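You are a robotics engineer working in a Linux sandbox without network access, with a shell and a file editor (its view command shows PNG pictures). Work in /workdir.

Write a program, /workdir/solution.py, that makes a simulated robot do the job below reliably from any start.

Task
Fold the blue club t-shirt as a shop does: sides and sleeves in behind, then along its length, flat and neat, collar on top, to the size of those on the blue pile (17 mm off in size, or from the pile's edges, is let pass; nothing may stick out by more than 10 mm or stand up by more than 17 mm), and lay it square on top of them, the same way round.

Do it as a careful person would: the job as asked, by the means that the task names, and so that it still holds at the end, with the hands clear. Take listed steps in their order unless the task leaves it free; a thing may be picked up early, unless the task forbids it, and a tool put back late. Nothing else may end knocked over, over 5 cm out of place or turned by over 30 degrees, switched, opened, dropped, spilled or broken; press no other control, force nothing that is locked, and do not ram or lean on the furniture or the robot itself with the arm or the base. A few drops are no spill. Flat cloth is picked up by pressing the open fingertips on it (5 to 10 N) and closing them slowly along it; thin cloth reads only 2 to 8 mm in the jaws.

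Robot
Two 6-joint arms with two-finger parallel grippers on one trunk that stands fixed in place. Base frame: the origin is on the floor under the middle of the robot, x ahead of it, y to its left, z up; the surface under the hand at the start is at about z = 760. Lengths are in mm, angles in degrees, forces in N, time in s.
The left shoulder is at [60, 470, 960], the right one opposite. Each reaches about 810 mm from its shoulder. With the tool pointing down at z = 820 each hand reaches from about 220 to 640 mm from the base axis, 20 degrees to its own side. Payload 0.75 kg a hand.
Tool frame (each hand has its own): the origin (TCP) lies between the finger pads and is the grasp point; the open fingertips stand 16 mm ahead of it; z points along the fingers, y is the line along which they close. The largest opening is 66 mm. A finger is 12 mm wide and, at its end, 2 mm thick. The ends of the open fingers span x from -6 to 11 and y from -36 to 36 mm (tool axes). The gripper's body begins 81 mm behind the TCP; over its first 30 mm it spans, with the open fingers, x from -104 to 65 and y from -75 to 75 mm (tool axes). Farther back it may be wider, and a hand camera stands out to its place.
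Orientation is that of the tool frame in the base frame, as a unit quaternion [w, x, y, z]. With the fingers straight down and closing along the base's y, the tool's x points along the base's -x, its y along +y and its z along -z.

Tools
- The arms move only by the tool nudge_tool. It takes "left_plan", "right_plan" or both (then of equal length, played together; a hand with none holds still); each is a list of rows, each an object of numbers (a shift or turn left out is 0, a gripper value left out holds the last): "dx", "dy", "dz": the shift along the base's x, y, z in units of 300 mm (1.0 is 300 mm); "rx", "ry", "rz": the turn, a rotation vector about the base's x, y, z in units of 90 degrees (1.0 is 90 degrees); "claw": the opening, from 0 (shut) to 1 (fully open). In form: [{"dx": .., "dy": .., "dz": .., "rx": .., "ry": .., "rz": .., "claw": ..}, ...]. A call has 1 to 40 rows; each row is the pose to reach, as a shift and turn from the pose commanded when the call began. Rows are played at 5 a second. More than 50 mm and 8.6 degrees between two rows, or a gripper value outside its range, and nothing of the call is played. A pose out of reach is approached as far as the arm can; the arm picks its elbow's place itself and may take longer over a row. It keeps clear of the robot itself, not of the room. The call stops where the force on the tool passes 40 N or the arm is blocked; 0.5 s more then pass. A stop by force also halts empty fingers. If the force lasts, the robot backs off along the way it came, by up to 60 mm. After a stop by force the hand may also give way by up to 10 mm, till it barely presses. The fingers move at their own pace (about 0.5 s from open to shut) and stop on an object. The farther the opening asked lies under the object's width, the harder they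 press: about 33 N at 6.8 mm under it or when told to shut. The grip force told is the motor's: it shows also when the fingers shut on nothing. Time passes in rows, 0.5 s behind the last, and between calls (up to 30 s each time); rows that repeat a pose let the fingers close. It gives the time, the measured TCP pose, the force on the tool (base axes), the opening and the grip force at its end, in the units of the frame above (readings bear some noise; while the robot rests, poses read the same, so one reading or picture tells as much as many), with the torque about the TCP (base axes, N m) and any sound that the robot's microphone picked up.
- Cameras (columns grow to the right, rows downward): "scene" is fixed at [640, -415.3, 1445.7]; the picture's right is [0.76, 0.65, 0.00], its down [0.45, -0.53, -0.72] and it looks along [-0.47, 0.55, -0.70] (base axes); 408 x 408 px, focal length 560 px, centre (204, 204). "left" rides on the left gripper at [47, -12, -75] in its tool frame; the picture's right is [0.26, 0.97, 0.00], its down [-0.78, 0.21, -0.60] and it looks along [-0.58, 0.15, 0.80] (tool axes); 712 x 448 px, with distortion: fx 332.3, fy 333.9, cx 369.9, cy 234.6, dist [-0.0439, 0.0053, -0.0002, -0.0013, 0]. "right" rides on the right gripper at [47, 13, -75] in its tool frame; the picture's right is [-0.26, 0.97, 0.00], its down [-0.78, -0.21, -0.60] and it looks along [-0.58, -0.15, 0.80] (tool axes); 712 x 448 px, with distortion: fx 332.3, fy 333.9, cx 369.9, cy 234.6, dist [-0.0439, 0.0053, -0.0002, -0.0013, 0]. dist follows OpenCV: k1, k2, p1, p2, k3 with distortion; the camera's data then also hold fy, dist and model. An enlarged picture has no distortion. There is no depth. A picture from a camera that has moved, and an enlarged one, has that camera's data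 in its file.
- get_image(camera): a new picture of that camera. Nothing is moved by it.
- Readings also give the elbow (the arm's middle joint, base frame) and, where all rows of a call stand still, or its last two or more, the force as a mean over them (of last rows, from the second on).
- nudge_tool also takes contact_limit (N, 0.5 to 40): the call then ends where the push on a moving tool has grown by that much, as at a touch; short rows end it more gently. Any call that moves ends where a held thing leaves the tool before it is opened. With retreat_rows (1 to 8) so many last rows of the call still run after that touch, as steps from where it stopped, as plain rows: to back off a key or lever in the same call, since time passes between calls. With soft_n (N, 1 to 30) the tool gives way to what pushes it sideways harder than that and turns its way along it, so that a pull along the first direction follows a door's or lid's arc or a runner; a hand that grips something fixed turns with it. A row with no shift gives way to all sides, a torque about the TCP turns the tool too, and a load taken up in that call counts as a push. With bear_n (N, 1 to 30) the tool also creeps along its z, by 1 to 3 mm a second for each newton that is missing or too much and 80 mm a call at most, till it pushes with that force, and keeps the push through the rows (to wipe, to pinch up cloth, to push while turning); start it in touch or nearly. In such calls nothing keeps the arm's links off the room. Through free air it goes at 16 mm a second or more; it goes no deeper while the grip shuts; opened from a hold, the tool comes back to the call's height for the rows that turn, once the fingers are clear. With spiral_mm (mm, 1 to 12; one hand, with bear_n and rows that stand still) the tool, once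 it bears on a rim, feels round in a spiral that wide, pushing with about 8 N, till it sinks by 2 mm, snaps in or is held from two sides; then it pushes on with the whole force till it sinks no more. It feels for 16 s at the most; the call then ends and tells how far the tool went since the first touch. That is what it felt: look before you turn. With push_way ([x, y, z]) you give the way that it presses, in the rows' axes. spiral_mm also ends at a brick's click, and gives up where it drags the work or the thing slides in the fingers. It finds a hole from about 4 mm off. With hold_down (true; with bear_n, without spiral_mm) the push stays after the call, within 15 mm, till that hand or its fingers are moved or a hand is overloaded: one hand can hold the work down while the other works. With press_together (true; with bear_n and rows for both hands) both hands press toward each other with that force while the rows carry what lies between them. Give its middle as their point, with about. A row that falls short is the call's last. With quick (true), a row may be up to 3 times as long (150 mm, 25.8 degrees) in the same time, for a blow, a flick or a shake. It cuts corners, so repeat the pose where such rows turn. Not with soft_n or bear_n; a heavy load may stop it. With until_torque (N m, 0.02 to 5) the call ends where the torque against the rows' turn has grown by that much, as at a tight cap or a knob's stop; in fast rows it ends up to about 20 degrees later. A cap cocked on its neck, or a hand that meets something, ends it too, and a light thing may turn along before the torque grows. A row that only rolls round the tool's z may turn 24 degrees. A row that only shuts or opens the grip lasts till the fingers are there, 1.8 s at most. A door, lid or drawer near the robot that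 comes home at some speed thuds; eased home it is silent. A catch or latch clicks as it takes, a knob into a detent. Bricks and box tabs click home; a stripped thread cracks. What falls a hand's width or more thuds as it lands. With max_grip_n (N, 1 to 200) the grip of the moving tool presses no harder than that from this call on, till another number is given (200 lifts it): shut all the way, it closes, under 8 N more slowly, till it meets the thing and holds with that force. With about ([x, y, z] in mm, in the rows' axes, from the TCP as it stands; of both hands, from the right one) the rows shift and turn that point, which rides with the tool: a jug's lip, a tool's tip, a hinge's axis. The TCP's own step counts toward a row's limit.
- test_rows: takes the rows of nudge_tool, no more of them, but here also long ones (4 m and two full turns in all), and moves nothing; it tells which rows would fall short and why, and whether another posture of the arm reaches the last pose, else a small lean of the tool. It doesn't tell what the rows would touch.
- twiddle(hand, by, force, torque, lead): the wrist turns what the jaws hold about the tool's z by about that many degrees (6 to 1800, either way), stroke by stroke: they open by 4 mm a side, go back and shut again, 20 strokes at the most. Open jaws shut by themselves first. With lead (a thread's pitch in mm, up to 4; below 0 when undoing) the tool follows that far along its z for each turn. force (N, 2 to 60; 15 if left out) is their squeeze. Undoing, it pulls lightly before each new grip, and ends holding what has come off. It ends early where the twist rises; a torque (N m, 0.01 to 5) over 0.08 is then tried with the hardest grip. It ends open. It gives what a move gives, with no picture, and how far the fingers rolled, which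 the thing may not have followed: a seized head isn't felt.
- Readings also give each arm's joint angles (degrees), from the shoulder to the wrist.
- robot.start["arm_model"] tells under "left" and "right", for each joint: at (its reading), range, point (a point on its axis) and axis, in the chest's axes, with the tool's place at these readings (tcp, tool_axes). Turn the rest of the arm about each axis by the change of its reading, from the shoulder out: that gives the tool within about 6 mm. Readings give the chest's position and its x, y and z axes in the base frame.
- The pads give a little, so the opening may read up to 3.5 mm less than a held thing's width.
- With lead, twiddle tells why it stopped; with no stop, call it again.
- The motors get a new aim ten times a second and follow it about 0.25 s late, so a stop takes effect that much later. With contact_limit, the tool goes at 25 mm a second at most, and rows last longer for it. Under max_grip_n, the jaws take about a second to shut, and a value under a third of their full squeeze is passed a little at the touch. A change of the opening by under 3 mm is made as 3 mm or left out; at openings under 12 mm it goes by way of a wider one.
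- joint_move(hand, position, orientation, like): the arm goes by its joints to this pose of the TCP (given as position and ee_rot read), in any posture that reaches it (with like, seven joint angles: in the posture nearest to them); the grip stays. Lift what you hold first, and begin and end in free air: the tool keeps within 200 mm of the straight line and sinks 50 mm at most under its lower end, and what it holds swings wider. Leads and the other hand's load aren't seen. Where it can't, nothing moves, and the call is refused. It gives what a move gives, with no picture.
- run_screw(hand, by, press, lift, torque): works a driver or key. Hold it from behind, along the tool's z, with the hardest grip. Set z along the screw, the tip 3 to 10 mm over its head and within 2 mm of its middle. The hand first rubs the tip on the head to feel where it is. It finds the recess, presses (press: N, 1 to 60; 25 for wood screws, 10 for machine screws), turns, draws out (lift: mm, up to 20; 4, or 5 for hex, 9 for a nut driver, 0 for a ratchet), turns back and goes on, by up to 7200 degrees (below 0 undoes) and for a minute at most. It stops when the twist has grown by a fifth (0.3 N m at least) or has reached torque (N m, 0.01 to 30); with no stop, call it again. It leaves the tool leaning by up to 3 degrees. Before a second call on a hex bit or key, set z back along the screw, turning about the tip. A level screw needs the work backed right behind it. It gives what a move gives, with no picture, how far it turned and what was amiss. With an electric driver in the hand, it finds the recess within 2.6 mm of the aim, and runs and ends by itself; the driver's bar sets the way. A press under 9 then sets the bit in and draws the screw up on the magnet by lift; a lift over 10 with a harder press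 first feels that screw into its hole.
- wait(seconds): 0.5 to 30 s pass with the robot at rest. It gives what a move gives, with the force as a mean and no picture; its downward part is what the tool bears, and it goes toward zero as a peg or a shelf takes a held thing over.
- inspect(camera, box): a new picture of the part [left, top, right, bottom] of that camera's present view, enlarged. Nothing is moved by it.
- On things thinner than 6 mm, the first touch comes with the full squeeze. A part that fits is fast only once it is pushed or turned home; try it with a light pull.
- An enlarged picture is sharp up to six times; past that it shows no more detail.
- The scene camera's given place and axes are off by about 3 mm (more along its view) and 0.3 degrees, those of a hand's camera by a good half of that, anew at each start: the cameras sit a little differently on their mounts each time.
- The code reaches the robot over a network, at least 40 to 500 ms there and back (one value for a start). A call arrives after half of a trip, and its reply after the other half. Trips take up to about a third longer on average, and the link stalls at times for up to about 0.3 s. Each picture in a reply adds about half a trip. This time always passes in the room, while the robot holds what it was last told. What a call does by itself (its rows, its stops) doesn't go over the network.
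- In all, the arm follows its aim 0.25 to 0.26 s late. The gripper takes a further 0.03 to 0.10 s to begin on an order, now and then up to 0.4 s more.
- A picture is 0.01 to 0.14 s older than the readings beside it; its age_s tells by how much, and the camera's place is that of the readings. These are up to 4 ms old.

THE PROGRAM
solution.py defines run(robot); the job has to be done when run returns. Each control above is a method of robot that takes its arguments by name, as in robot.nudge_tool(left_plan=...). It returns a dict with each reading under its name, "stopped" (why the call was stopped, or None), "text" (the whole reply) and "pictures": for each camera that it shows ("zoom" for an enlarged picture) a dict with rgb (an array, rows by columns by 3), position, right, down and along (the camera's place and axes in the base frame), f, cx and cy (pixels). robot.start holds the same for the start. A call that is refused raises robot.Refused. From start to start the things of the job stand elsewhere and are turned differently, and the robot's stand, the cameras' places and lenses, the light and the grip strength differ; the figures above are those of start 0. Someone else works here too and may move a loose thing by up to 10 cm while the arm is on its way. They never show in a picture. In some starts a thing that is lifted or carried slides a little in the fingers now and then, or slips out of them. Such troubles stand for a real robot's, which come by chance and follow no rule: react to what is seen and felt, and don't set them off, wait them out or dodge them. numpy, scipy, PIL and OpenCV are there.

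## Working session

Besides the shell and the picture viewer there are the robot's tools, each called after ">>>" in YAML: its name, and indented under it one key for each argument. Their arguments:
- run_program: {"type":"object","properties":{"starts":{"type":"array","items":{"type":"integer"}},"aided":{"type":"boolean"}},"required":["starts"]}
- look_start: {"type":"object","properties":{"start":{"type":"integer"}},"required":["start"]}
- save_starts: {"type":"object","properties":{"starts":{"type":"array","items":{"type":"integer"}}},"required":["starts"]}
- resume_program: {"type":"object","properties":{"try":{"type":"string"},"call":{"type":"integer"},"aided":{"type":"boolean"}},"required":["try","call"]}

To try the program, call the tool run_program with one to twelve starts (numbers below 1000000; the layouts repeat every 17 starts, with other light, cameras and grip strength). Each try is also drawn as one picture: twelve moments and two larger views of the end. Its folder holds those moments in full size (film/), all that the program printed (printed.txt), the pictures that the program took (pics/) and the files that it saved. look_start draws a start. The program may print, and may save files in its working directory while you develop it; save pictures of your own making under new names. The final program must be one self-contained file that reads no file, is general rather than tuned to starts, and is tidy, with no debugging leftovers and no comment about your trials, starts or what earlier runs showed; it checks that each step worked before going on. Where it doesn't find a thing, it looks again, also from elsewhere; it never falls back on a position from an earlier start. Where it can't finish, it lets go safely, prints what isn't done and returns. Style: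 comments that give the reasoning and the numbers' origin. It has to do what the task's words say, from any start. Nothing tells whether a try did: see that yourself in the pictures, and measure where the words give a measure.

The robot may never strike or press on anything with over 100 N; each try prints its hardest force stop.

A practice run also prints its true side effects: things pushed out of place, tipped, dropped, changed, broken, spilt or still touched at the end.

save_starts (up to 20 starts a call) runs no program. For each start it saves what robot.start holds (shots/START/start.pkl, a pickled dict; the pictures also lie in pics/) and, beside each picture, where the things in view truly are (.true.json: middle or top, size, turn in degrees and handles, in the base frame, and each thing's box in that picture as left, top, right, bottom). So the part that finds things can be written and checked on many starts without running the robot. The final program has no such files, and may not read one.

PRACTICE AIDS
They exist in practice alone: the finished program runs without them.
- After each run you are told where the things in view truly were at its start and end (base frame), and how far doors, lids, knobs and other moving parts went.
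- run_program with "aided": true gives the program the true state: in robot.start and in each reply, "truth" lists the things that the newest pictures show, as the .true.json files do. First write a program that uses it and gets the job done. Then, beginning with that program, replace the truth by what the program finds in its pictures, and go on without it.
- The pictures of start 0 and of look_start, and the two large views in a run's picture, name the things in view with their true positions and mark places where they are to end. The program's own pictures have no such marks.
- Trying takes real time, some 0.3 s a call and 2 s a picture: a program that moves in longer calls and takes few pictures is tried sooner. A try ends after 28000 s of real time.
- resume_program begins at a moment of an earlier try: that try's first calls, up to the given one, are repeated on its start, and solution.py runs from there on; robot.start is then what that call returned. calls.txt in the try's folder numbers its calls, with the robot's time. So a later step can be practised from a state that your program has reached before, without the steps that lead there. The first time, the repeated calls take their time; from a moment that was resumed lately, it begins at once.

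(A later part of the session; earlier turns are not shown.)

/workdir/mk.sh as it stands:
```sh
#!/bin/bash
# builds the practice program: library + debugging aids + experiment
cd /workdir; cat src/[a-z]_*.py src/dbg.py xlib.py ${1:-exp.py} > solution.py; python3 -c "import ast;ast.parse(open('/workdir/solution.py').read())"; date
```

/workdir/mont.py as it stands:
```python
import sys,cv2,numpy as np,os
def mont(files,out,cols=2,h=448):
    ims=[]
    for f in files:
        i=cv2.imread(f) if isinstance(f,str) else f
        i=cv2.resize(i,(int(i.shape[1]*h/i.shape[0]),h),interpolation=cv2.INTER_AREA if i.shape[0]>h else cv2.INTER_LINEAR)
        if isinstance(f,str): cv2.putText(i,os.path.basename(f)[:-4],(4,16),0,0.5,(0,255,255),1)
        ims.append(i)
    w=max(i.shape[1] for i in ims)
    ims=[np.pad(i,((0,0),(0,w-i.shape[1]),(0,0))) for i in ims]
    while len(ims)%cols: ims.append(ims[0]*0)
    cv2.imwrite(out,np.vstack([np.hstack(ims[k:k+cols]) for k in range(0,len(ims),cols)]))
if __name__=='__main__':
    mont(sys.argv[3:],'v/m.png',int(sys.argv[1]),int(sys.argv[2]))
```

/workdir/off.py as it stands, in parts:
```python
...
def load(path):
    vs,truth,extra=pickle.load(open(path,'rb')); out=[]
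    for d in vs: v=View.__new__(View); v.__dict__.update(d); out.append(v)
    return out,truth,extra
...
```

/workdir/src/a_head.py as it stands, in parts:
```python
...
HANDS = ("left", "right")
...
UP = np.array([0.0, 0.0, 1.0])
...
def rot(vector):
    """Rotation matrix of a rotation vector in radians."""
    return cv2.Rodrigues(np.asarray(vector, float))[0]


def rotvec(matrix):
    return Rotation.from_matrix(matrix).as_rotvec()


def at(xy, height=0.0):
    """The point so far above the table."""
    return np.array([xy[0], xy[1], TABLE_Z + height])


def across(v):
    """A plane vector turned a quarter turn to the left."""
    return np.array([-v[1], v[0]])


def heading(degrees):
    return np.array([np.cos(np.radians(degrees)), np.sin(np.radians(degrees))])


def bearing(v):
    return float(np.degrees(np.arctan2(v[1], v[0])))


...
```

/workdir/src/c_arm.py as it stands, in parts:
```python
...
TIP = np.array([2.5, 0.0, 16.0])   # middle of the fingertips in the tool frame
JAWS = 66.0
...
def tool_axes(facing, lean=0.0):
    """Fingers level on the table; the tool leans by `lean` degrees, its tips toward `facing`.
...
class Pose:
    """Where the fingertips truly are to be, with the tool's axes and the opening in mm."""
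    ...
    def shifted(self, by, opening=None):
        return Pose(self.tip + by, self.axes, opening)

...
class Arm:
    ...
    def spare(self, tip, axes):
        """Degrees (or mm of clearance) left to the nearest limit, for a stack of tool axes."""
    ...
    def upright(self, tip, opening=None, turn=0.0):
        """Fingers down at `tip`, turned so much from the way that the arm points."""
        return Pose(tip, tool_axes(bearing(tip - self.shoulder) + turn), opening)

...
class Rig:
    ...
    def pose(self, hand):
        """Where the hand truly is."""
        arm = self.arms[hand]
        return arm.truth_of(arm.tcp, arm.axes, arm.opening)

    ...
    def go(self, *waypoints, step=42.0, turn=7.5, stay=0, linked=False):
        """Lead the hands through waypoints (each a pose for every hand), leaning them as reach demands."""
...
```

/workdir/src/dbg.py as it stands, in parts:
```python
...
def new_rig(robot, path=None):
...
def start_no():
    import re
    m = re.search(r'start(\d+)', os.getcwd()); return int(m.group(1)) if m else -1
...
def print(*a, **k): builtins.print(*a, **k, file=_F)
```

View /workdir/v/m.png

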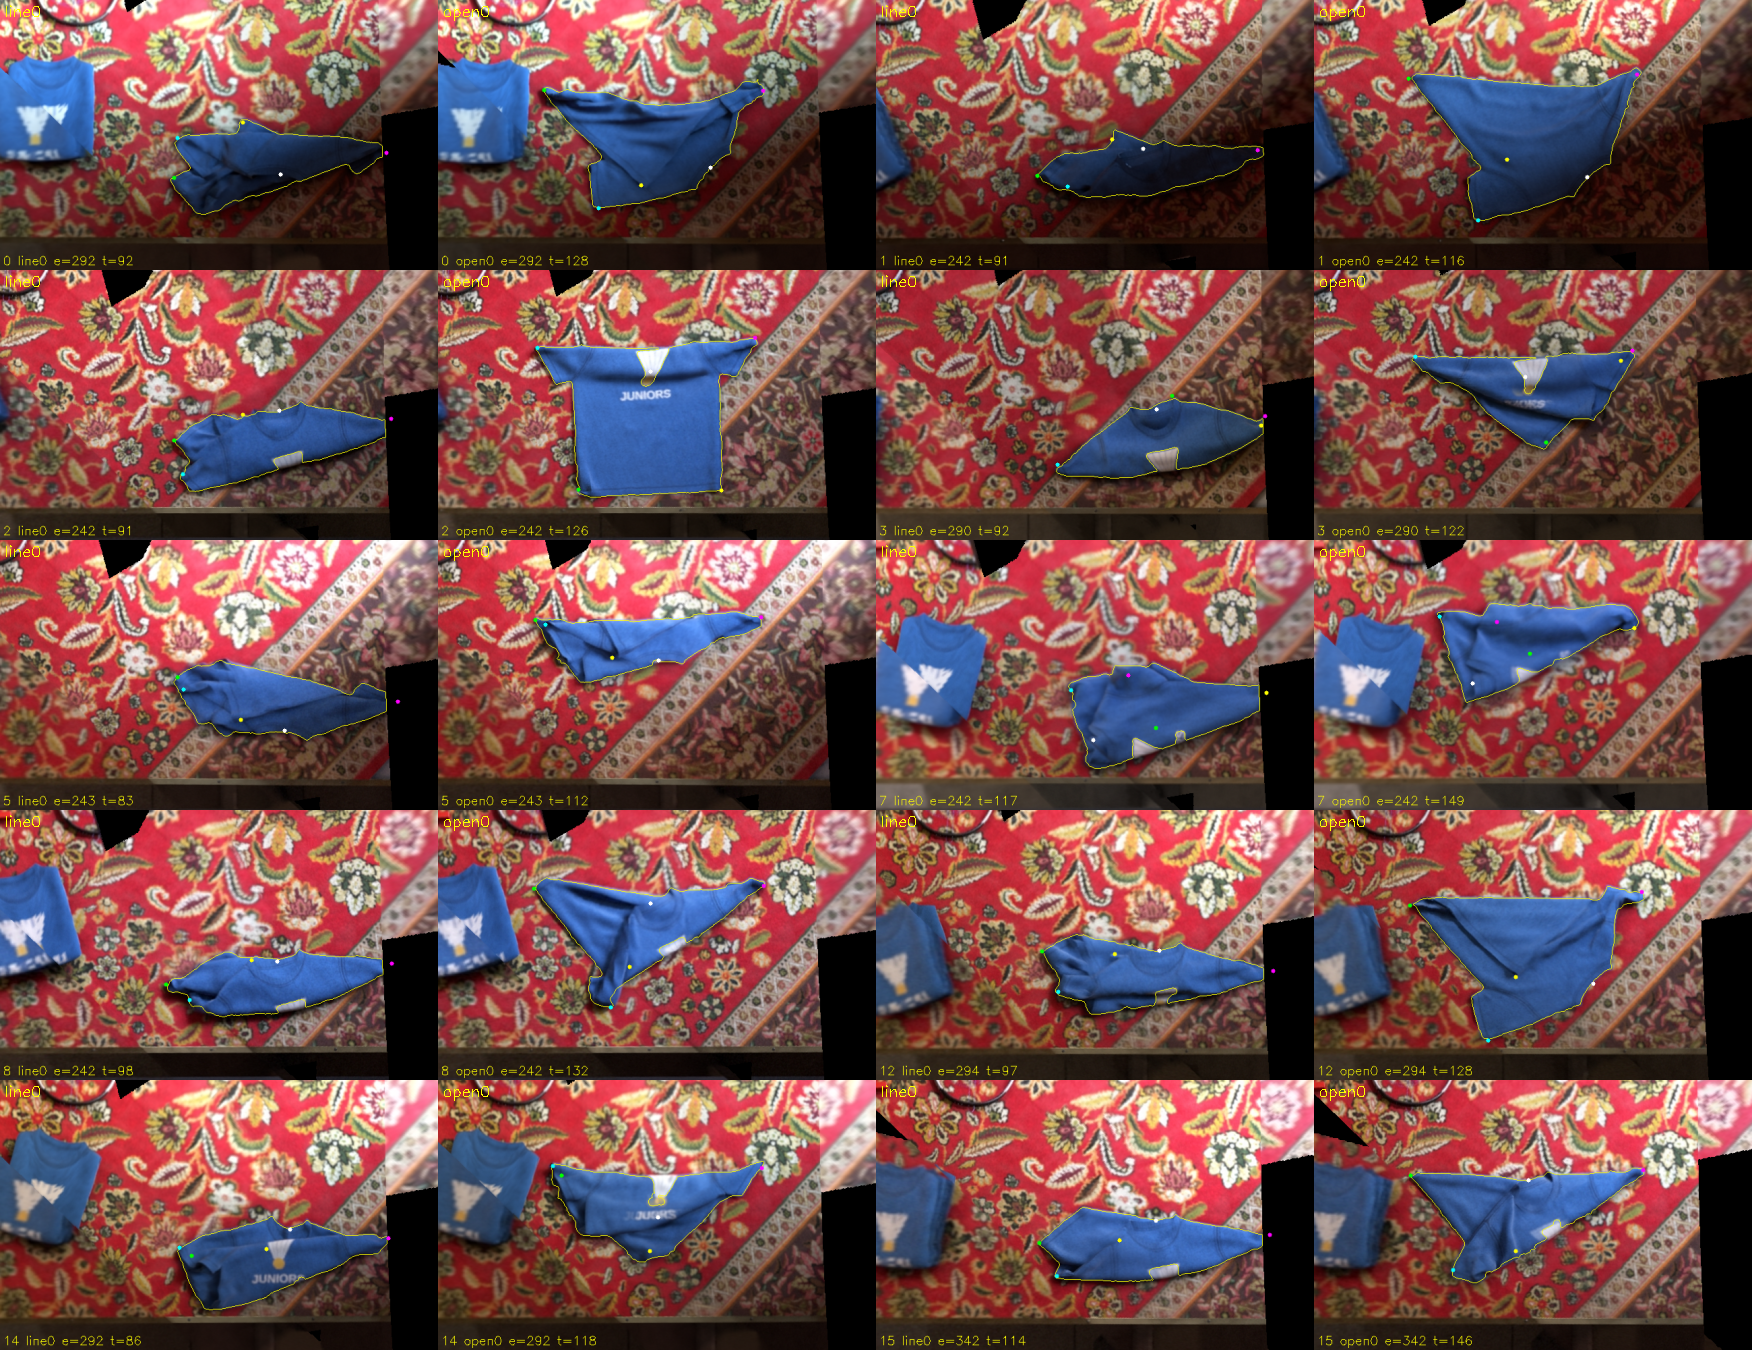

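```bash
cd /workdir && for d in runs/024_start*; do echo "$d: $(ls $d/*.png | xargs -n1 basename | grep -v '^z_' | tr '\n' ' ')"; done; grep -n "def line_out" -A32 old/f_fold.py | head -80
```

```text
runs/024_start0: film.png s1.png s2.png s3.png s4.png s5.png s6.png trouble.png 
runs/024_start1: film.png s1.png s2.png s3.png trouble.png 
runs/024_start12: film.png s1.png s2.png s3.png s4.png s5.png s6.png s7.png 
runs/024_start13: film.png s1.png s2.png trouble.png 
runs/024_start14: film.png s1.png s2.png s3.png s4.png s5.png s6.png trouble.png 
runs/024_start15: film.png s1.png s2.png s3.png trouble.png 
runs/024_start16: film.png s1.png s2.png s3.png s4.png s5.png s6.png s7.png trouble.png 
runs/024_start3: film.png s1.png s2.png s3.png trouble.png 
runs/024_start5: film.png s1.png s2.png s3.png s4.png trouble.png 
runs/024_start7: film.png s1.png s2.png s3.png trouble.png 
runs/024_start8: film.png s1.png s2.png s3.png s4.png trouble.png 
runs/024_start9: film.png trouble.png 
15:    def line_out(self, spot, leftward):
16-        """Lay the shirt in a line from the tip that `spot` picks."""
17-        def choose(sight):
18-            point, out = spot(sight)
19-            return {"right": self.stance("right", point, bearing(-out))}
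20-
21-        self.take(choose, 40.0)
22-        left, right = np.array([self.edge + 150, 20.0]), np.array([self.edge + 190, -530.0])
23-        self.lay_line(*((right, left) if leftward else (left, right)))
24-        self.survey()
25-
26-    def open_out(self):
27-        """Take the line by both ends and lay it away from the robot, so that the collar comes near."""
28-        self.take(lambda sight: {hand: self.stance(hand, point, bearing(-out))
29-                                 for hand, (point, out) in zip(HANDS, sight.ends())})
30-        end = np.array([max(620.0, self.edge + 340), min(60.0, self.collar_room())])
31-        Hold(self, 10).lay(end, -92, False, 335)
32-        self.let_go(HANDS)
33-        self.survey()
34-
35-    def side_stances(self, lie, side, collar, hem):
36-        """The left hand on the shoulder and the right on the hem, so far from the shirt's middle."""
37-        frame, poses = lie.frame, {}
38-        for hand, point, end in (("left", (shoulder_line(collar), side * collar), 1), ("right", (0, side * hem), -1)):
39-            way = frame.axes[0] * end
40-            spot = frame(point) + way * (self.sight.reach(frame(point), way, 30) - INSET)
41-            poses[hand] = self.stance(hand, spot, bearing(-way))
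42-        return poses
43-
44-    def known_lies(self):
45-        flat = lying_flat(self.sight)
46-        lies = [(flat, 1), (flat, -1)] + [(lying_slant(self.sight, side), side) for side in (1, -1)]
47-        print('DBG lies', [(round(float(l.misfit), 3), bool(l.front), round(l.frame.angle)) for l, _ in lies])
```

```bash
cd /workdir && python3 mont.py 5 240 $(for s in 0 1 3 5 7 8 12; do for k in 1 2 3 4 5; do [ -f runs/024_start$s/s$k.png ] && echo runs/024_start$s/s$k.png || echo runs/024_start$s/trouble.png; done; done)
```

```text
(no output)
```

View /workdir/v/m.png

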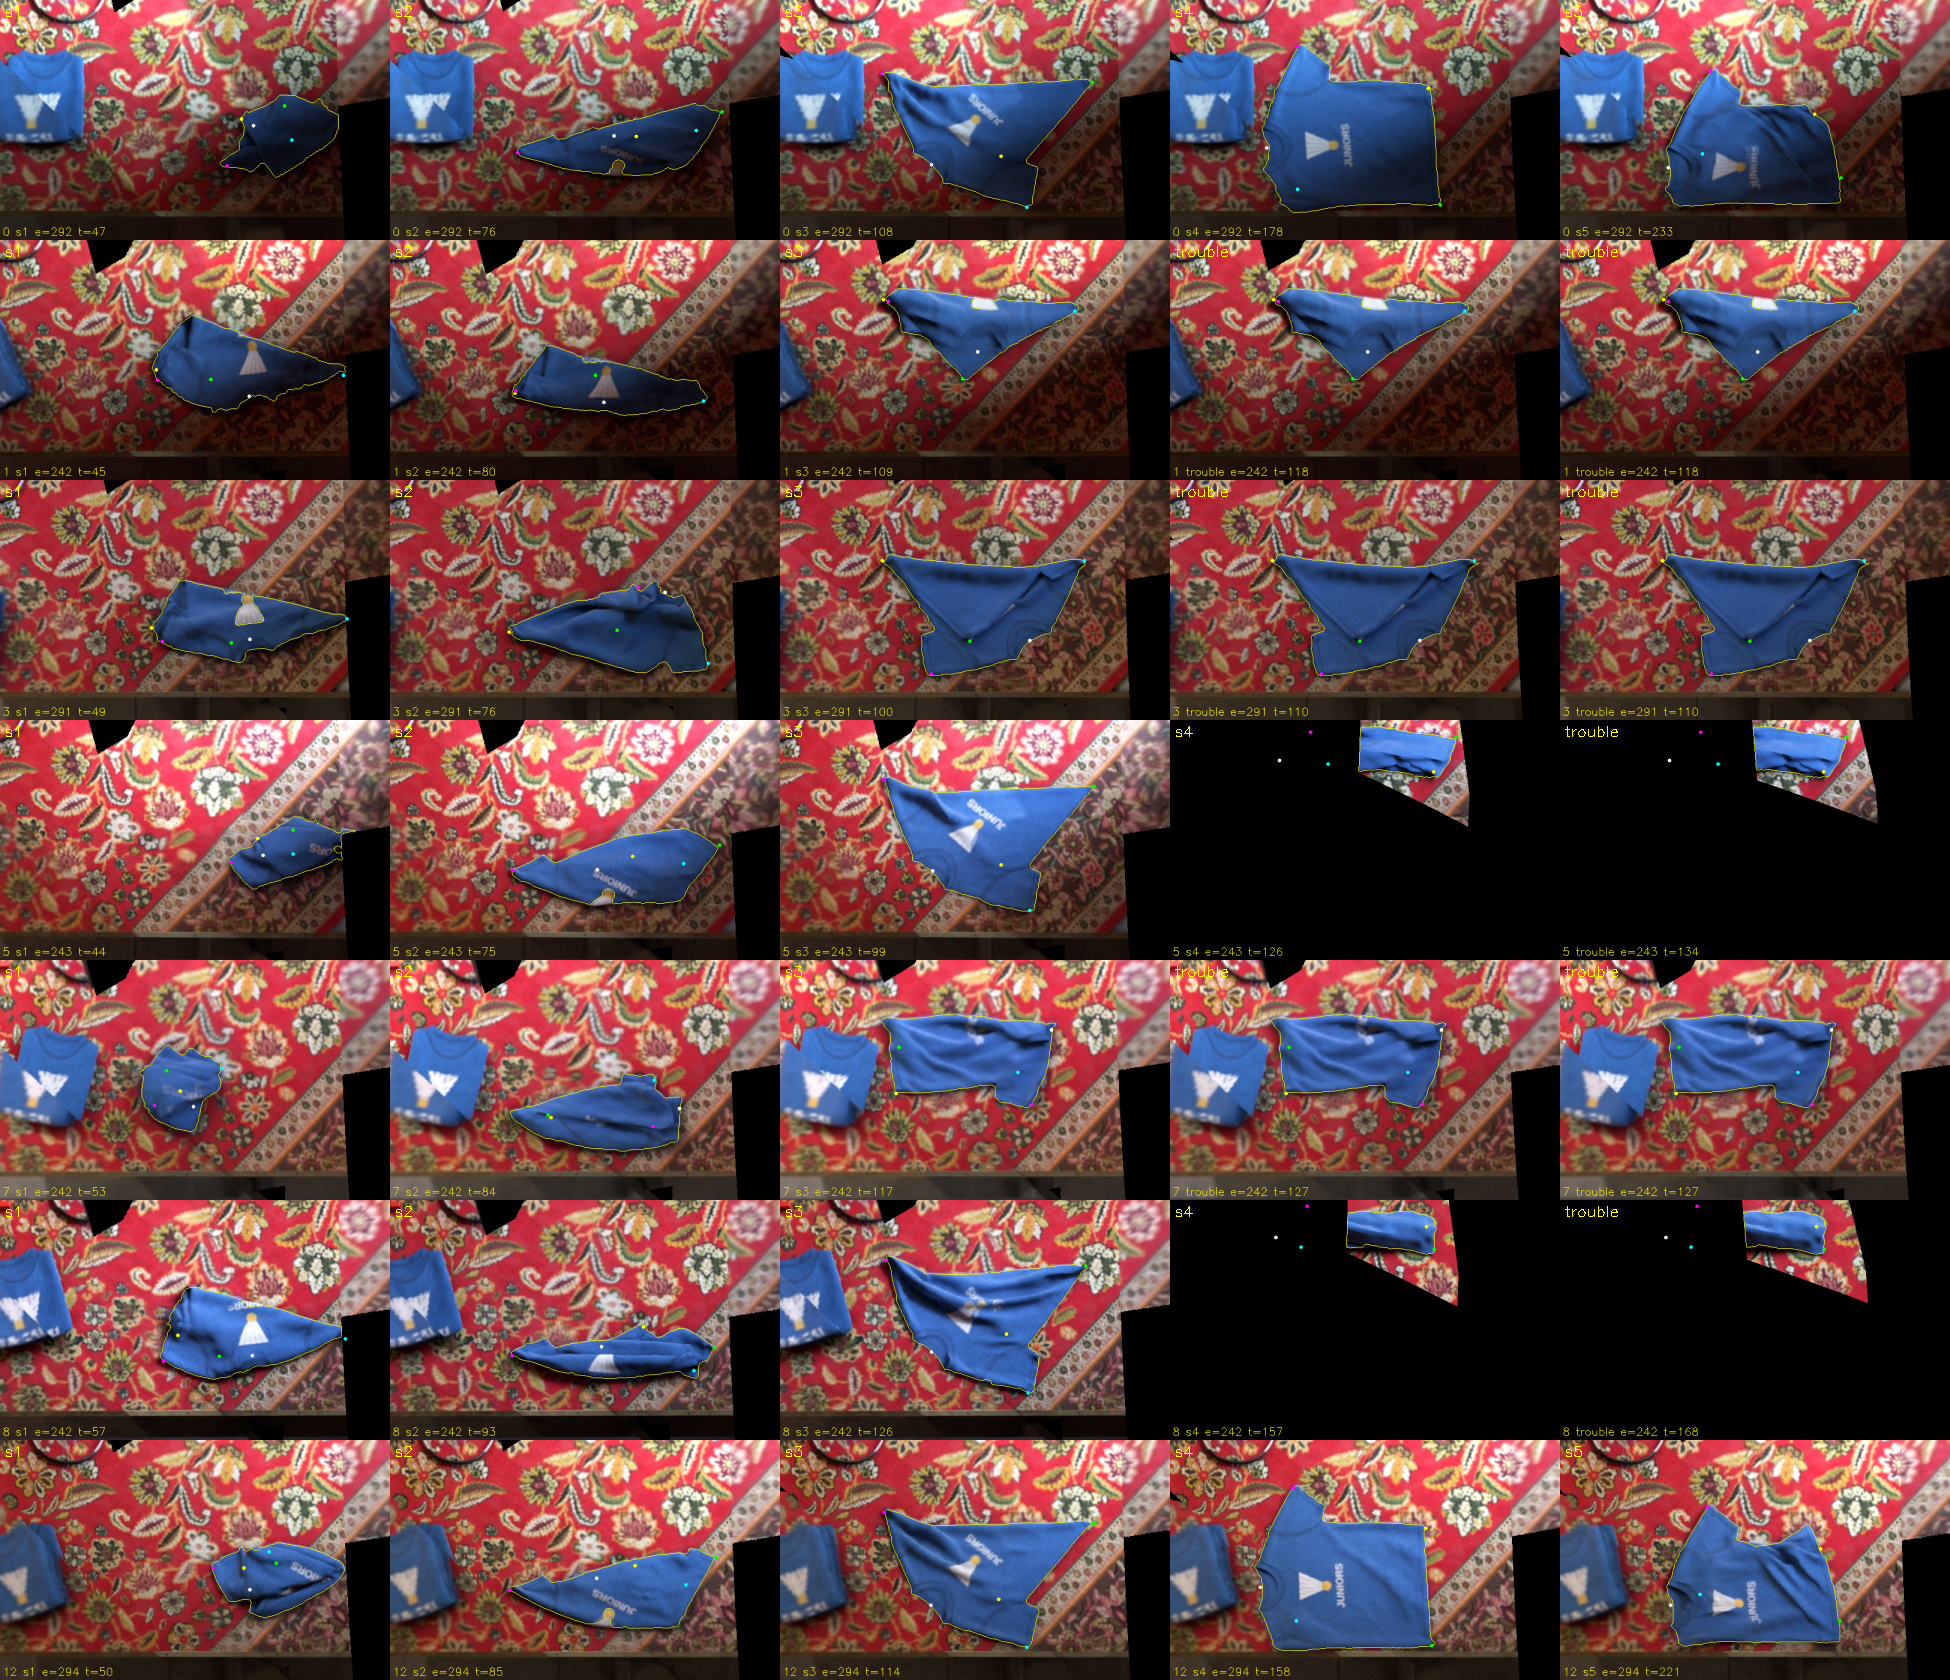

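```bash
cd /workdir && python3 mont.py 6 205 $(for s in 0 15; do for k in 1 2 3 4 5 6; do echo runs/025_start$s/open$k.png; done; done; for s in 2 5 14; do echo runs/025_start$s/open1.png runs/025_start$s/open2.png; done;  for s in 3 8 16; do echo runs/025_start$s/open1.png runs/025_start$s/near2.png; done; for k in 1 2 3; do echo runs/025_start7/open$k.png; done; echo runs/025_start7/near4.png runs/025_start13/open1.png runs/025_start13/open2.png ); grep -h "DBG lies" runs/025_start0/log.txt | uniq | head -8
```

```text
DBG lies [(0.7, False, 63, -1), (0.496, False, 153, -1), (0.618, False, 68, -1), (0.7, False, 63, 1), (0.539, False, 330, 1), (0.608, False, 50, 1)]
DBG lies [(0.393, False, 289, -1), (0.09, False, 221, -1), (0.249, False, 283, -1), (0.393, False, 289, 1), (0.222, False, 342, 1), (0.27, False, 89, 1)]
DBG lies [(1.441, False, 188, -1), (0.314, False, 84, -1), (0.533, False, 267, -1), (1.441, False, 188, 1), (0.332, False, 118, 1), (0.702, False, 95, 1)]
DBG lies [(1.32, False, 188, -1), (0.599, False, 74, -1), (1.36, False, 4, -1), (1.32, False, 188, 1), (0.502, False, 105, 1), (1.359, False, 188, 1)]
DBG lies [(0.205, True, 83, -1), (0.174, True, 15, -1), (0.128, True, 85, -1), (0.205, True, 83, 1), (0.006, True, 148, 1), (0.145, True, 260, 1)]
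DBG lies [(0.247, False, 283, -1), (0.005, False, 216, -1), (0.15, False, 278, -1), (0.247, False, 283, 1), (0.184, False, 347, 1), (0.148, False, 96, 1)]
DBG lies [(0.437, False, 57, -1), (0.231, False, 235, -1), (0.405, False, 261, -1), (0.437, False, 57, 1), (0.196, False, 123, 1), (0.312, False, 60, 1)]
DBG lies [(0.421, False, 297, -1), (0.131, False, 234, -1), (0.328, False, 296, -1), (0.421, False, 297, 1), (0.246, False, 131, 1), (0.366, False, 94, 1)]
```

View /workdir/v/m.png

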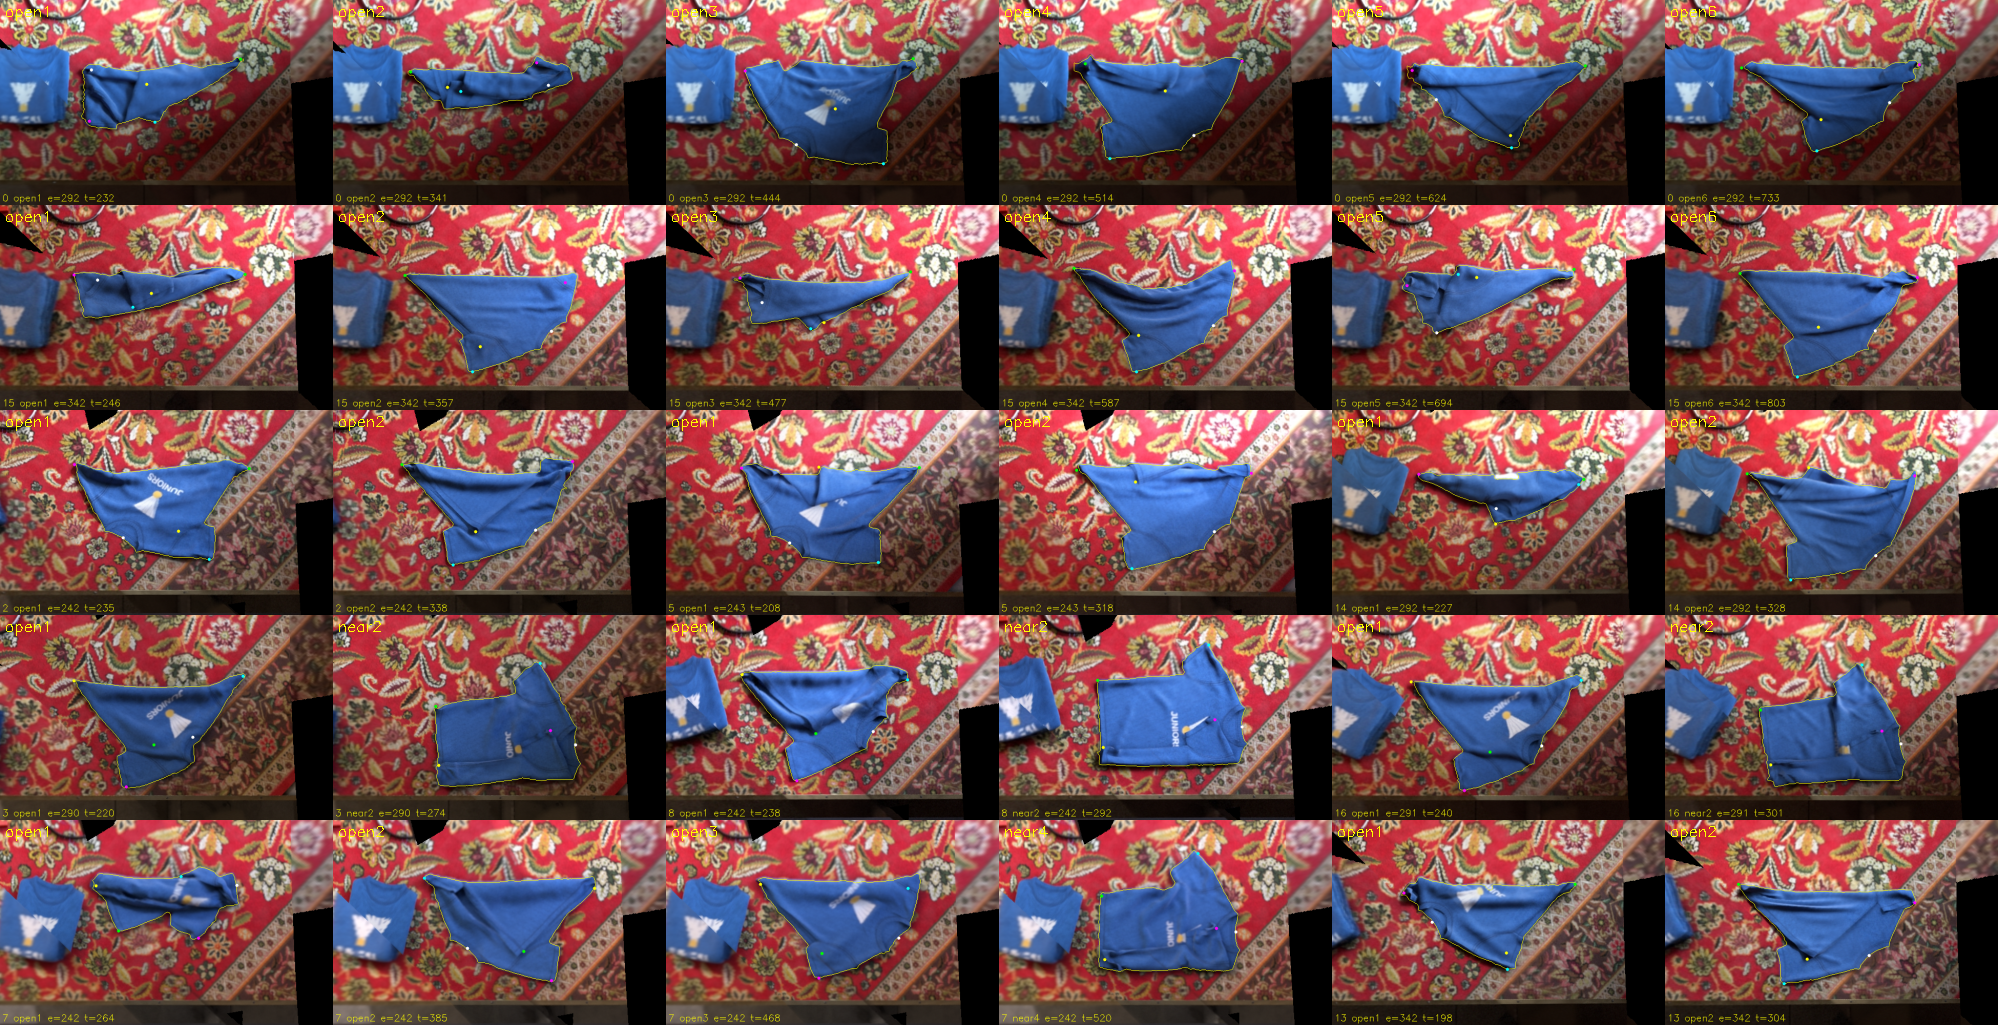

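```bash
cd /workdir
cat > probe.py <<'E'
def run(robot):
    rig=new_rig(robot); rng=np.random.default_rng(start_no()); out=[]
    rig.go({h:rig.arms[h].upright(at(p,230),JAWS) for h,p in (('left',(400,220)),('right',(400,-220)))})
    for k in range(70):
        ang=rng.uniform(-100,10); c=np.array([rng.uniform(390,480),rng.uniform(-110,30)]); u=heading(ang); op=rng.choice([0,40,66])
        poses={}
        for h,s in zip(HANDS,(-1,1)):
            arm=rig.arms[h]
            for _ in range(200):
                tip=at(c+s*u*60,120); rad=bearing(tip-arm.shoulder); way=rad+rng.uniform(-60,60)
                ax=rot(np.radians(rng.uniform(0,55))*np.r_[-across(heading(way)),0])@tool_axes(rad+rng.uniform(-150,150))
                if min(arm.spare(at(c+s*u*r,120),ax[None])[0] for r in (10,150))>=0: break
            poses[h]=ax
        gaps=np.arange(300,10,-8.0); args={}
        for h,s in zip(HANDS,(-1,1)):
            st=rig.arms[h].aim; plan=[]
            for g in gaps:
                tcp=at(c+s*u*g/2,120)-poses[h]@TIP
                v=np.r_[(tcp-st.tip)/300,rotvec(poses[h]@st.axes.T)/(np.pi/2)]
                plan.append(dict(zip(("dx","dy","dz","rx","ry","rz"),map(float,v)),claw=float(op/66)))
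            args[h+'_plan']=plan
        try: r=robot.test_rows(**args); txt=r['text']
        except robot.Refused as e: txt='REFUSED '+str(e)
        if k<6: print(k,txt)
        out.append((c,u,op,poses,gaps,txt))
    pickle.dump(out,open('probe.pkl','wb'))
E
./mk.sh probe.py
```

```text
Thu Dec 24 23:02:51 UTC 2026
```

>>> run_program:
  starts: [0,1,2,3,4,5]
  aided: true

```text
start 0: the program ran to its end; ended at 15 s after 71 calls; force stops 0; side effects: none; picture: runs/026_start0/film.png
truly, at the start (base frame, mm): blue club t-shirt middle [469.0, 9.0, 782.0], its own corners (two of the hem, then the upper outer ends) [[516.0, 38.0, 763.0], [466.0, 3.0, 762.0], [429.0, 66.0, 761.0], [527.0, -99.0, 762.0]], the middle of its top edge [428.0, -32.0, 762.0], 22% lying open; folded club t-shirt middle [572.0, 216.0, 791.0], turned -89.0 degrees; folded club t-shirt middle [582.0, 219.0, 770.0], turned -92.0 degrees
truly, at the end (base frame, mm): blue club t-shirt middle [469.0, 9.0, 782.0], its own corners (two of the hem, then the upper outer ends) [[516.0, 38.0, 763.0], [466.0, 3.0, 762.0], [429.0, 66.0, 761.0], [527.0, -99.0, 762.0]], the middle of its top edge [428.0, -32.0, 762.0], 22% lying open; folded club t-shirt middle [572.0, 216.0, 791.0], turned -89.0 degrees; folded club t-shirt middle [582.0, 219.0, 770.0], turned -92.0 degrees

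start 1: the program ran to its end; ended at 12 s after 71 calls; force stops 0; side effects: none; picture: runs/026_start1/film.png
truly, at the start (base frame, mm): blue club t-shirt middle [395.0, 77.0, 782.0], its own corners (two of the hem, then the upper outer ends) [[450.0, 80.0, 763.0], [389.0, 73.0, 762.0], [389.0, 147.0, 761.0], [392.0, -46.0, 761.0]], the middle of its top edge [340.0, 62.0, 762.0], 22% lying open; folded club t-shirt middle [445.0, 362.0, 791.0], turned -61.0 degrees; folded club t-shirt middle [451.0, 366.0, 770.0], turned -64.0 degrees
truly, at the end (base frame, mm): blue club t-shirt middle [395.0, 77.0, 782.0], its own corners (two of the hem, then the upper outer ends) [[450.0, 80.0, 763.0], [389.0, 73.0, 762.0], [389.0, 147.0, 761.0], [392.0, -46.0, 761.0]], the middle of its top edge [340.0, 62.0, 762.0], 22% lying open; folded club t-shirt middle [445.0, 362.0, 791.0], turned -61.0 degrees; folded club t-shirt middle [451.0, 366.0, 770.0], turned -64.0 degrees

start 2: the program ran to its end; ended at 14 s after 71 calls; force stops 0; side effects: none; picture: runs/026_start2/film.png
truly, at the start (base frame, mm): blue club t-shirt middle [405.0, 153.0, 782.0], its own corners (two of the hem, then the upper outer ends) [[442.0, 194.0, 763.0], [404.0, 146.0, 762.0], [351.0, 196.0, 761.0], [492.0, 65.0, 762.0]], the middle of its top edge [377.0, 102.0, 762.0], 22% lying open; folded club t-shirt middle [506.0, 416.0, 791.0], turned -65.0 degrees; folded club t-shirt middle [513.0, 422.0, 770.0], turned -68.0 degrees; stringing awl middle [746.0, 617.0, 766.0], turned 70.0 degrees; string hook middle [753.0, 553.0, 765.0], turned 96.0 degrees
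truly, at the end (base frame, mm): blue club t-shirt middle [405.0, 153.0, 782.0], its own corners (two of the hem, then the upper outer ends) [[442.0, 194.0, 763.0], [404.0, 146.0, 762.0], [351.0, 196.0, 761.0], [492.0, 65.0, 762.0]], the middle of its top edge [377.0, 102.0, 762.0], 22% lying open; folded club t-shirt middle [506.0, 416.0, 791.0], turned -65.0 degrees; folded club t-shirt middle [513.0, 422.0, 770.0], turned -68.0 degrees

start 3: the program ran to its end; ended at 9 s after 71 calls; force stops 0; side effects: none; picture: runs/026_start3/film.png
truly, at the start (base frame, mm): blue club t-shirt middle [435.0, 150.0, 782.0], its own corners (two of the hem, then the upper outer ends) [[485.0, 175.0, 763.0], [431.0, 145.0, 762.0], [401.0, 211.0, 761.0], [481.0, 36.0, 762.0]], the middle of its top edge [390.0, 114.0, 762.0], 22% lying open; folded club t-shirt middle [452.0, 416.0, 791.0], turned -92.0 degrees; folded club t-shirt middle [462.0, 417.0, 770.0], turned -94.0 degrees
truly, at the end (base frame, mm): blue club t-shirt middle [435.0, 150.0, 782.0], its own corners (two of the hem, then the upper outer ends) [[485.0, 175.0, 763.0], [431.0, 145.0, 762.0], [401.0, 211.0, 761.0], [481.0, 36.0, 762.0]], the middle of its top edge [390.0, 114.0, 762.0], 22% lying open; folded club t-shirt middle [452.0, 416.0, 791.0], turned -92.0 degrees; folded club t-shirt middle [462.0, 417.0, 770.0], turned -94.0 degrees

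start 4: the program ran to its end; ended at 13 s after 71 calls; force stops 0; side effects: none; picture: runs/026_start4/film.png
truly, at the start (base frame, mm): blue club t-shirt middle [406.0, 44.0, 782.0], its own corners (two of the hem, then the upper outer ends) [[444.0, 84.0, 763.0], [404.0, 37.0, 762.0], [353.0, 90.0, 761.0], [488.0, -47.0, 762.0]], the middle of its top edge [376.0, -5.0, 762.0], 22% lying open; folded club t-shirt middle [464.0, 293.0, 791.0], turned -117.0 degrees; folded club t-shirt middle [473.0, 297.0, 770.0], turned -120.0 degrees
truly, at the end (base frame, mm): blue club t-shirt middle [406.0, 44.0, 782.0], its own corners (two of the hem, then the upper outer ends) [[444.0, 84.0, 763.0], [404.0, 37.0, 762.0], [353.0, 90.0, 761.0], [488.0, -47.0, 762.0]], the middle of its top edge [376.0, -5.0, 762.0], 22% lying open; folded club t-shirt middle [464.0, 293.0, 791.0], turned -117.0 degrees; folded club t-shirt middle [473.0, 297.0, 770.0], turned -120.0 degrees

start 5: the program ran to its end; ended at 8 s after 71 calls; force stops 0; side effects: none; picture: runs/026_start5/film.png
truly, at the start (base frame, mm): blue club t-shirt middle [409.0, 146.0, 782.0], its own corners (two of the hem, then the upper outer ends) [[457.0, 174.0, 763.0], [406.0, 140.0, 762.0], [371.0, 204.0, 761.0], [464.0, 36.0, 762.0]], the middle of its top edge [367.0, 107.0, 762.0], 22% lying open; folded club t-shirt middle [492.0, 453.0, 791.0], turned -86.0 degrees; folded club t-shirt middle [504.0, 459.0, 770.0], turned -89.0 degrees
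truly, at the end (base frame, mm): blue club t-shirt middle [409.0, 146.0, 782.0], its own corners (two of the hem, then the upper outer ends) [[457.0, 174.0, 763.0], [406.0, 140.0, 762.0], [371.0, 204.0, 761.0], [464.0, 36.0, 762.0]], the middle of its top edge [367.0, 107.0, 762.0], 22% lying open; folded club t-shirt middle [492.0, 453.0, 791.0], turned -86.0 degrees; folded club t-shirt middle [504.0, 459.0, 770.0], turned -89.0 degrees
```

```bash
cd /workdir && head -c 2500 runs/026_start0/log.txt; python3 - <<'E'
import pickle,glob,re,collections
D=[x for f in glob.glob('/workdir/runs/026_start*/probe.pkl') for x in pickle.load(open(f,'rb'))]
print(collections.Counter(re.sub(r'[-\d.]+','#',x[-1])[:200] for x in D).most_common(8))
E
```

```text
   #1 t=1.7 real=1 n=5  l:[401.0, 221.1, 1004.4] w=66.0 F=[9.0, -7.3, 1.4] r:[399.3, -219.7, 1003.6] w=66.0 F=[-10.1, -5.7, -4.0] 
0 every row is in reach
1 every row is in reach
2 every row is in reach
3 every row is in reach
4 right hand would fall short: row 1, 2, 3, 4, 5, 6, 7, 8, 9, 10, 11, 12, 13, 14, 15, 16, 17, 18, 19, 20, 21, 22, 23, 24, 25, 26, 27, 28, 29, 30, 31, 32, 33, 34, 35, 36, 37 (row 1: joint 6 at its end (1 is at the shoulder); short by 10.0 mm and 8.0 degrees; another posture of the arm reaches the last pose)
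5 every row is in reach
[('every row is in reach', 353), ('left hand would fall short: row # (row #: the arm would meet the other arm; short by # mm and # degrees; another posture of the arm reaches the last pose)', 33), ('right hand would fall short: row # (row #: the arm would meet the other arm; short by # mm and # degrees; another posture of the arm reaches the last pose)', 8), ('left hand would fall short: row #, #, #, #, #, #, #, #, #, #, #, #, #, #, #, #, #, #, #, #, #, #, #, #, #, #, #, #, #, #, #, #, #, #, #, #, # (row #: joint # at its end (# is at the shoulder); short b', 3), ('right hand would fall short: row #, #, #, #, #, #, #, #, #, #, #, #, #, #, #, #, #, #, #, #, #, #, #, #, #, #, #, #, #, #, #, #, #, #, #, #, # (row #: joint # at its end (# is at the shoulder); short ', 2), ('left hand would fall short: row #, #, #, #, #, #, #, #, #, #, #, #, # (row #: joint # at its end (# is at the shoulder); short by # mm and # degrees; another posture of the arm reaches the last pose)', 2), ('left hand would fall short: row #, #, #, #, #, #, #, #, #, #, #, #, #, #, # (row #: joint # at its end (# is at the shoulder); short by # mm and # degrees; another posture of the arm reaches the last ', 2), ('left hand would fall short: row # (row #: the arm would meet the other arm; short by # mm and # degrees; another posture of the arm reaches the last pose)\nright hand would fall short: row # (row #: th', 2)]
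```

```bash
cd /workdir && grep -h "meet the other" runs/025_start1/log.txt | cut -c1-500 | head -3
cat > probe.py <<'E'
def run(robot):
    rig=new_rig(robot); rng=np.random.default_rng(start_no()); out=[]
    home={h:rig.arms[h].upright(at(p,230),JAWS) for h,p in (('left',(380,330)),('right',(380,-400)))}
    rig.go(home); still,mover=HANDS if start_no()%2 else HANDS[::-1]; s=1 if mover=='right' else -1
    def draw(h,tips):
        arm=rig.arms[h]
        for _ in range(300):
            rad=bearing(tips[0]-arm.shoulder); way=rad+rng.uniform(-50,50)
            ax=rot(np.radians(rng.uniform(0,50))*np.r_[-across(heading(way)),0])@tool_axes(rad+rng.uniform(-125,125))
            if min(arm.spare(t,ax[None])[0] for t in tips)>=0: break
        return ax
    for j in range(7):
        c=np.array([rng.uniform(330,420),rng.uniform(-80,40)]) if still=='left' else np.array([rng.uniform(420,520),rng.uniform(-130,0)])
        op=float(rng.choice([0,66]))
        try:
            rig.go({still:Pose(at(c,120),draw(still,[at(c,120)]),op),mover:home[mover].shifted(0,op)})
        except Trouble as e: print('TROUBLE',e); continue
        P=rig.pose(still)
        for k in range(22):
            u=np.r_[heading(rng.uniform(-110,10))*s,0]; gaps=np.arange(300,10,-8.0)
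            ax=draw(mover,[P.tip+u*g for g in (20,300)]); st=rig.arms[mover].aim; plan=[]
            for g in gaps:
                v=np.r_[(P.tip+u*g-ax@TIP-st.tip)/300,rotvec(ax@st.axes.T)/(np.pi/2)]
                plan.append(dict(zip(("dx","dy","dz","rx","ry","rz"),map(float,v))))
            try: txt=robot.test_rows(**{mover+'_plan':plan})['text']
            except robot.Refused as e: txt='REFUSED '+str(e)
            out.append((still,P.tip,P.axes,u,ax,op,gaps,txt))
    pickle.dump(out,open('probe.pkl','wb'))
E
./mk.sh probe.py
```

```text
   #79 t=205.6 real=4 n=17  l:[353.3, 22.4, 874.9] w=65.9 F=[-7.7, 14.5, 1.0] r:[466.6, -33.9, 871.1] w=65.8 F=[-10.8, -13.0, -3.6] right hand out of reach, approached as far as the arm can: row 16 (row 16: the arm would meet the other arm; short by 20.0 mm and 4.0 degrees) | the right wrist leant on something, up to 10 N
   #81 t=207.3 real=1 n=4  l:[355.9, 22.5, 881.4] w=65.9 F=[-0.1, 4.8, 0.2] r:[467.3, -34.5, 878.8] w=65.8 F=[-6.0, -8.4, -5.5] left hand out of reach, approached as far as the arm can: row 1 (row 1: the arm would meet the other arm; short by 18.0 mm and 1.0 degrees) | the right wrist leant on something, up to 14 N
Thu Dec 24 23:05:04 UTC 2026
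```

>>> run_program:
  starts: [0,1,2,3]
  aided: true

```text
start 0: the program ran to its end; ended at 54 s after 162 calls; force stops 0; side effects: none; picture: runs/027_start0/film.png
truly, at the start (base frame, mm): blue club t-shirt middle [469.0, 9.0, 782.0], its own corners (two of the hem, then the upper outer ends) [[516.0, 38.0, 763.0], [466.0, 3.0, 762.0], [429.0, 66.0, 761.0], [527.0, -99.0, 762.0]], the middle of its top edge [428.0, -32.0, 762.0], 22% lying open; folded club t-shirt middle [572.0, 216.0, 791.0], turned -89.0 degrees; folded club t-shirt middle [582.0, 219.0, 770.0], turned -92.0 degrees
truly, at the end (base frame, mm): blue club t-shirt middle [469.0, 9.0, 782.0], its own corners (two of the hem, then the upper outer ends) [[516.0, 38.0, 763.0], [466.0, 3.0, 762.0], [429.0, 66.0, 761.0], [527.0, -99.0, 762.0]], the middle of its top edge [428.0, -32.0, 762.0], 22% lying open; folded club t-shirt middle [572.0, 216.0, 791.0], turned -89.0 degrees; folded club t-shirt middle [582.0, 219.0, 770.0], turned -92.0 degrees

start 1: the program ran to its end; ended at 46 s after 162 calls; force stops 0; side effects: none; picture: runs/027_start1/film.png
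truly, at the start (base frame, mm): blue club t-shirt middle [395.0, 77.0, 782.0], its own corners (two of the hem, then the upper outer ends) [[450.0, 80.0, 763.0], [389.0, 73.0, 762.0], [389.0, 147.0, 761.0], [392.0, -46.0, 761.0]], the middle of its top edge [340.0, 62.0, 762.0], 22% lying open; folded club t-shirt middle [445.0, 362.0, 791.0], turned -61.0 degrees; folded club t-shirt middle [451.0, 366.0, 770.0], turned -64.0 degrees
truly, at the end (base frame, mm): blue club t-shirt middle [395.0, 77.0, 782.0], its own corners (two of the hem, then the upper outer ends) [[450.0, 80.0, 763.0], [389.0, 73.0, 762.0], [389.0, 147.0, 761.0], [392.0, -46.0, 761.0]], the middle of its top edge [340.0, 62.0, 762.0], 22% lying open; folded club t-shirt middle [445.0, 362.0, 791.0], turned -61.0 degrees; folded club t-shirt middle [451.0, 366.0, 770.0], turned -64.0 degrees

start 2: the program ran to its end; ended at 45 s after 162 calls; force stops 0; side effects: none; picture: runs/027_start2/film.png
truly, at the start (base frame, mm): blue club t-shirt middle [405.0, 153.0, 782.0], its own corners (two of the hem, then the upper outer ends) [[442.0, 194.0, 763.0], [404.0, 146.0, 762.0], [351.0, 196.0, 761.0], [492.0, 65.0, 762.0]], the middle of its top edge [377.0, 102.0, 762.0], 22% lying open; folded club t-shirt middle [506.0, 416.0, 791.0], turned -65.0 degrees; folded club t-shirt middle [513.0, 422.0, 770.0], turned -68.0 degrees; stringing awl middle [746.0, 617.0, 766.0], turned 70.0 degrees; string hook middle [753.0, 553.0, 765.0], turned 96.0 degrees
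truly, at the end (base frame, mm): blue club t-shirt middle [405.0, 153.0, 782.0], its own corners (two of the hem, then the upper outer ends) [[442.0, 194.0, 763.0], [404.0, 146.0, 762.0], [351.0, 196.0, 761.0], [492.0, 65.0, 762.0]], the middle of its top edge [377.0, 102.0, 762.0], 22% lying open; folded club t-shirt middle [506.0, 416.0, 791.0], turned -65.0 degrees; folded club t-shirt middle [513.0, 422.0, 770.0], turned -68.0 degrees

start 3: the program ran to its end; ended at 40 s after 162 calls; force stops 0; side effects: none; picture: runs/027_start3/film.png
truly, at the start (base frame, mm): blue club t-shirt middle [435.0, 150.0, 782.0], its own corners (two of the hem, then the upper outer ends) [[485.0, 175.0, 763.0], [431.0, 145.0, 762.0], [401.0, 211.0, 761.0], [481.0, 36.0, 762.0]], the middle of its top edge [390.0, 114.0, 762.0], 22% lying open; folded club t-shirt middle [452.0, 416.0, 791.0], turned -92.0 degrees; folded club t-shirt middle [462.0, 417.0, 770.0], turned -94.0 degrees
truly, at the end (base frame, mm): blue club t-shirt middle [435.0, 150.0, 782.0], its own corners (two of the hem, then the upper outer ends) [[485.0, 175.0, 763.0], [431.0, 145.0, 762.0], [401.0, 211.0, 761.0], [481.0, 36.0, 762.0]], the middle of its top edge [390.0, 114.0, 762.0], 22% lying open; folded club t-shirt middle [452.0, 416.0, 791.0], turned -92.0 degrees; folded club t-shirt middle [462.0, 417.0, 770.0], turned -94.0 degrees
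```

```bash
cd /workdir; python3 - <<'E'
import pickle,glob,re,collections
D=[x for f in glob.glob('/workdir/runs/027_start*/probe.pkl') for x in pickle.load(open(f,'rb'))]
print(len(D))
for k,v in collections.Counter(re.sub(r'[-\d.]+(, [\d]+)*','#',x[-1])[:110] for x in D).most_common(8): print(v,k)
E
```

```text
616
288 every row is in reach
123 right hand would fall short: row # (row #: the arm would meet the other arm; short by # mm and # degrees; no c
118 left hand would fall short: row # (row #: the arm would meet the other arm; short by # mm and # degrees; no cl
25 right hand would fall short: row # (row #: the arm would meet the other arm; short by # mm and # degrees; anot
18 left hand would fall short: row # (row #: the arm would meet the other arm; short by # mm and # degrees; anoth
13 left hand would fall short: row # (row #: joint # at its end (# is at the shoulder); short by # mm and # degre
12 right hand would fall short: row # (row #: the arm is stretched; short by # mm and # degrees; no clear posture
11 right hand would fall short: row # (row #: the arm is stretched; short by # mm and # degrees; another posture 
```

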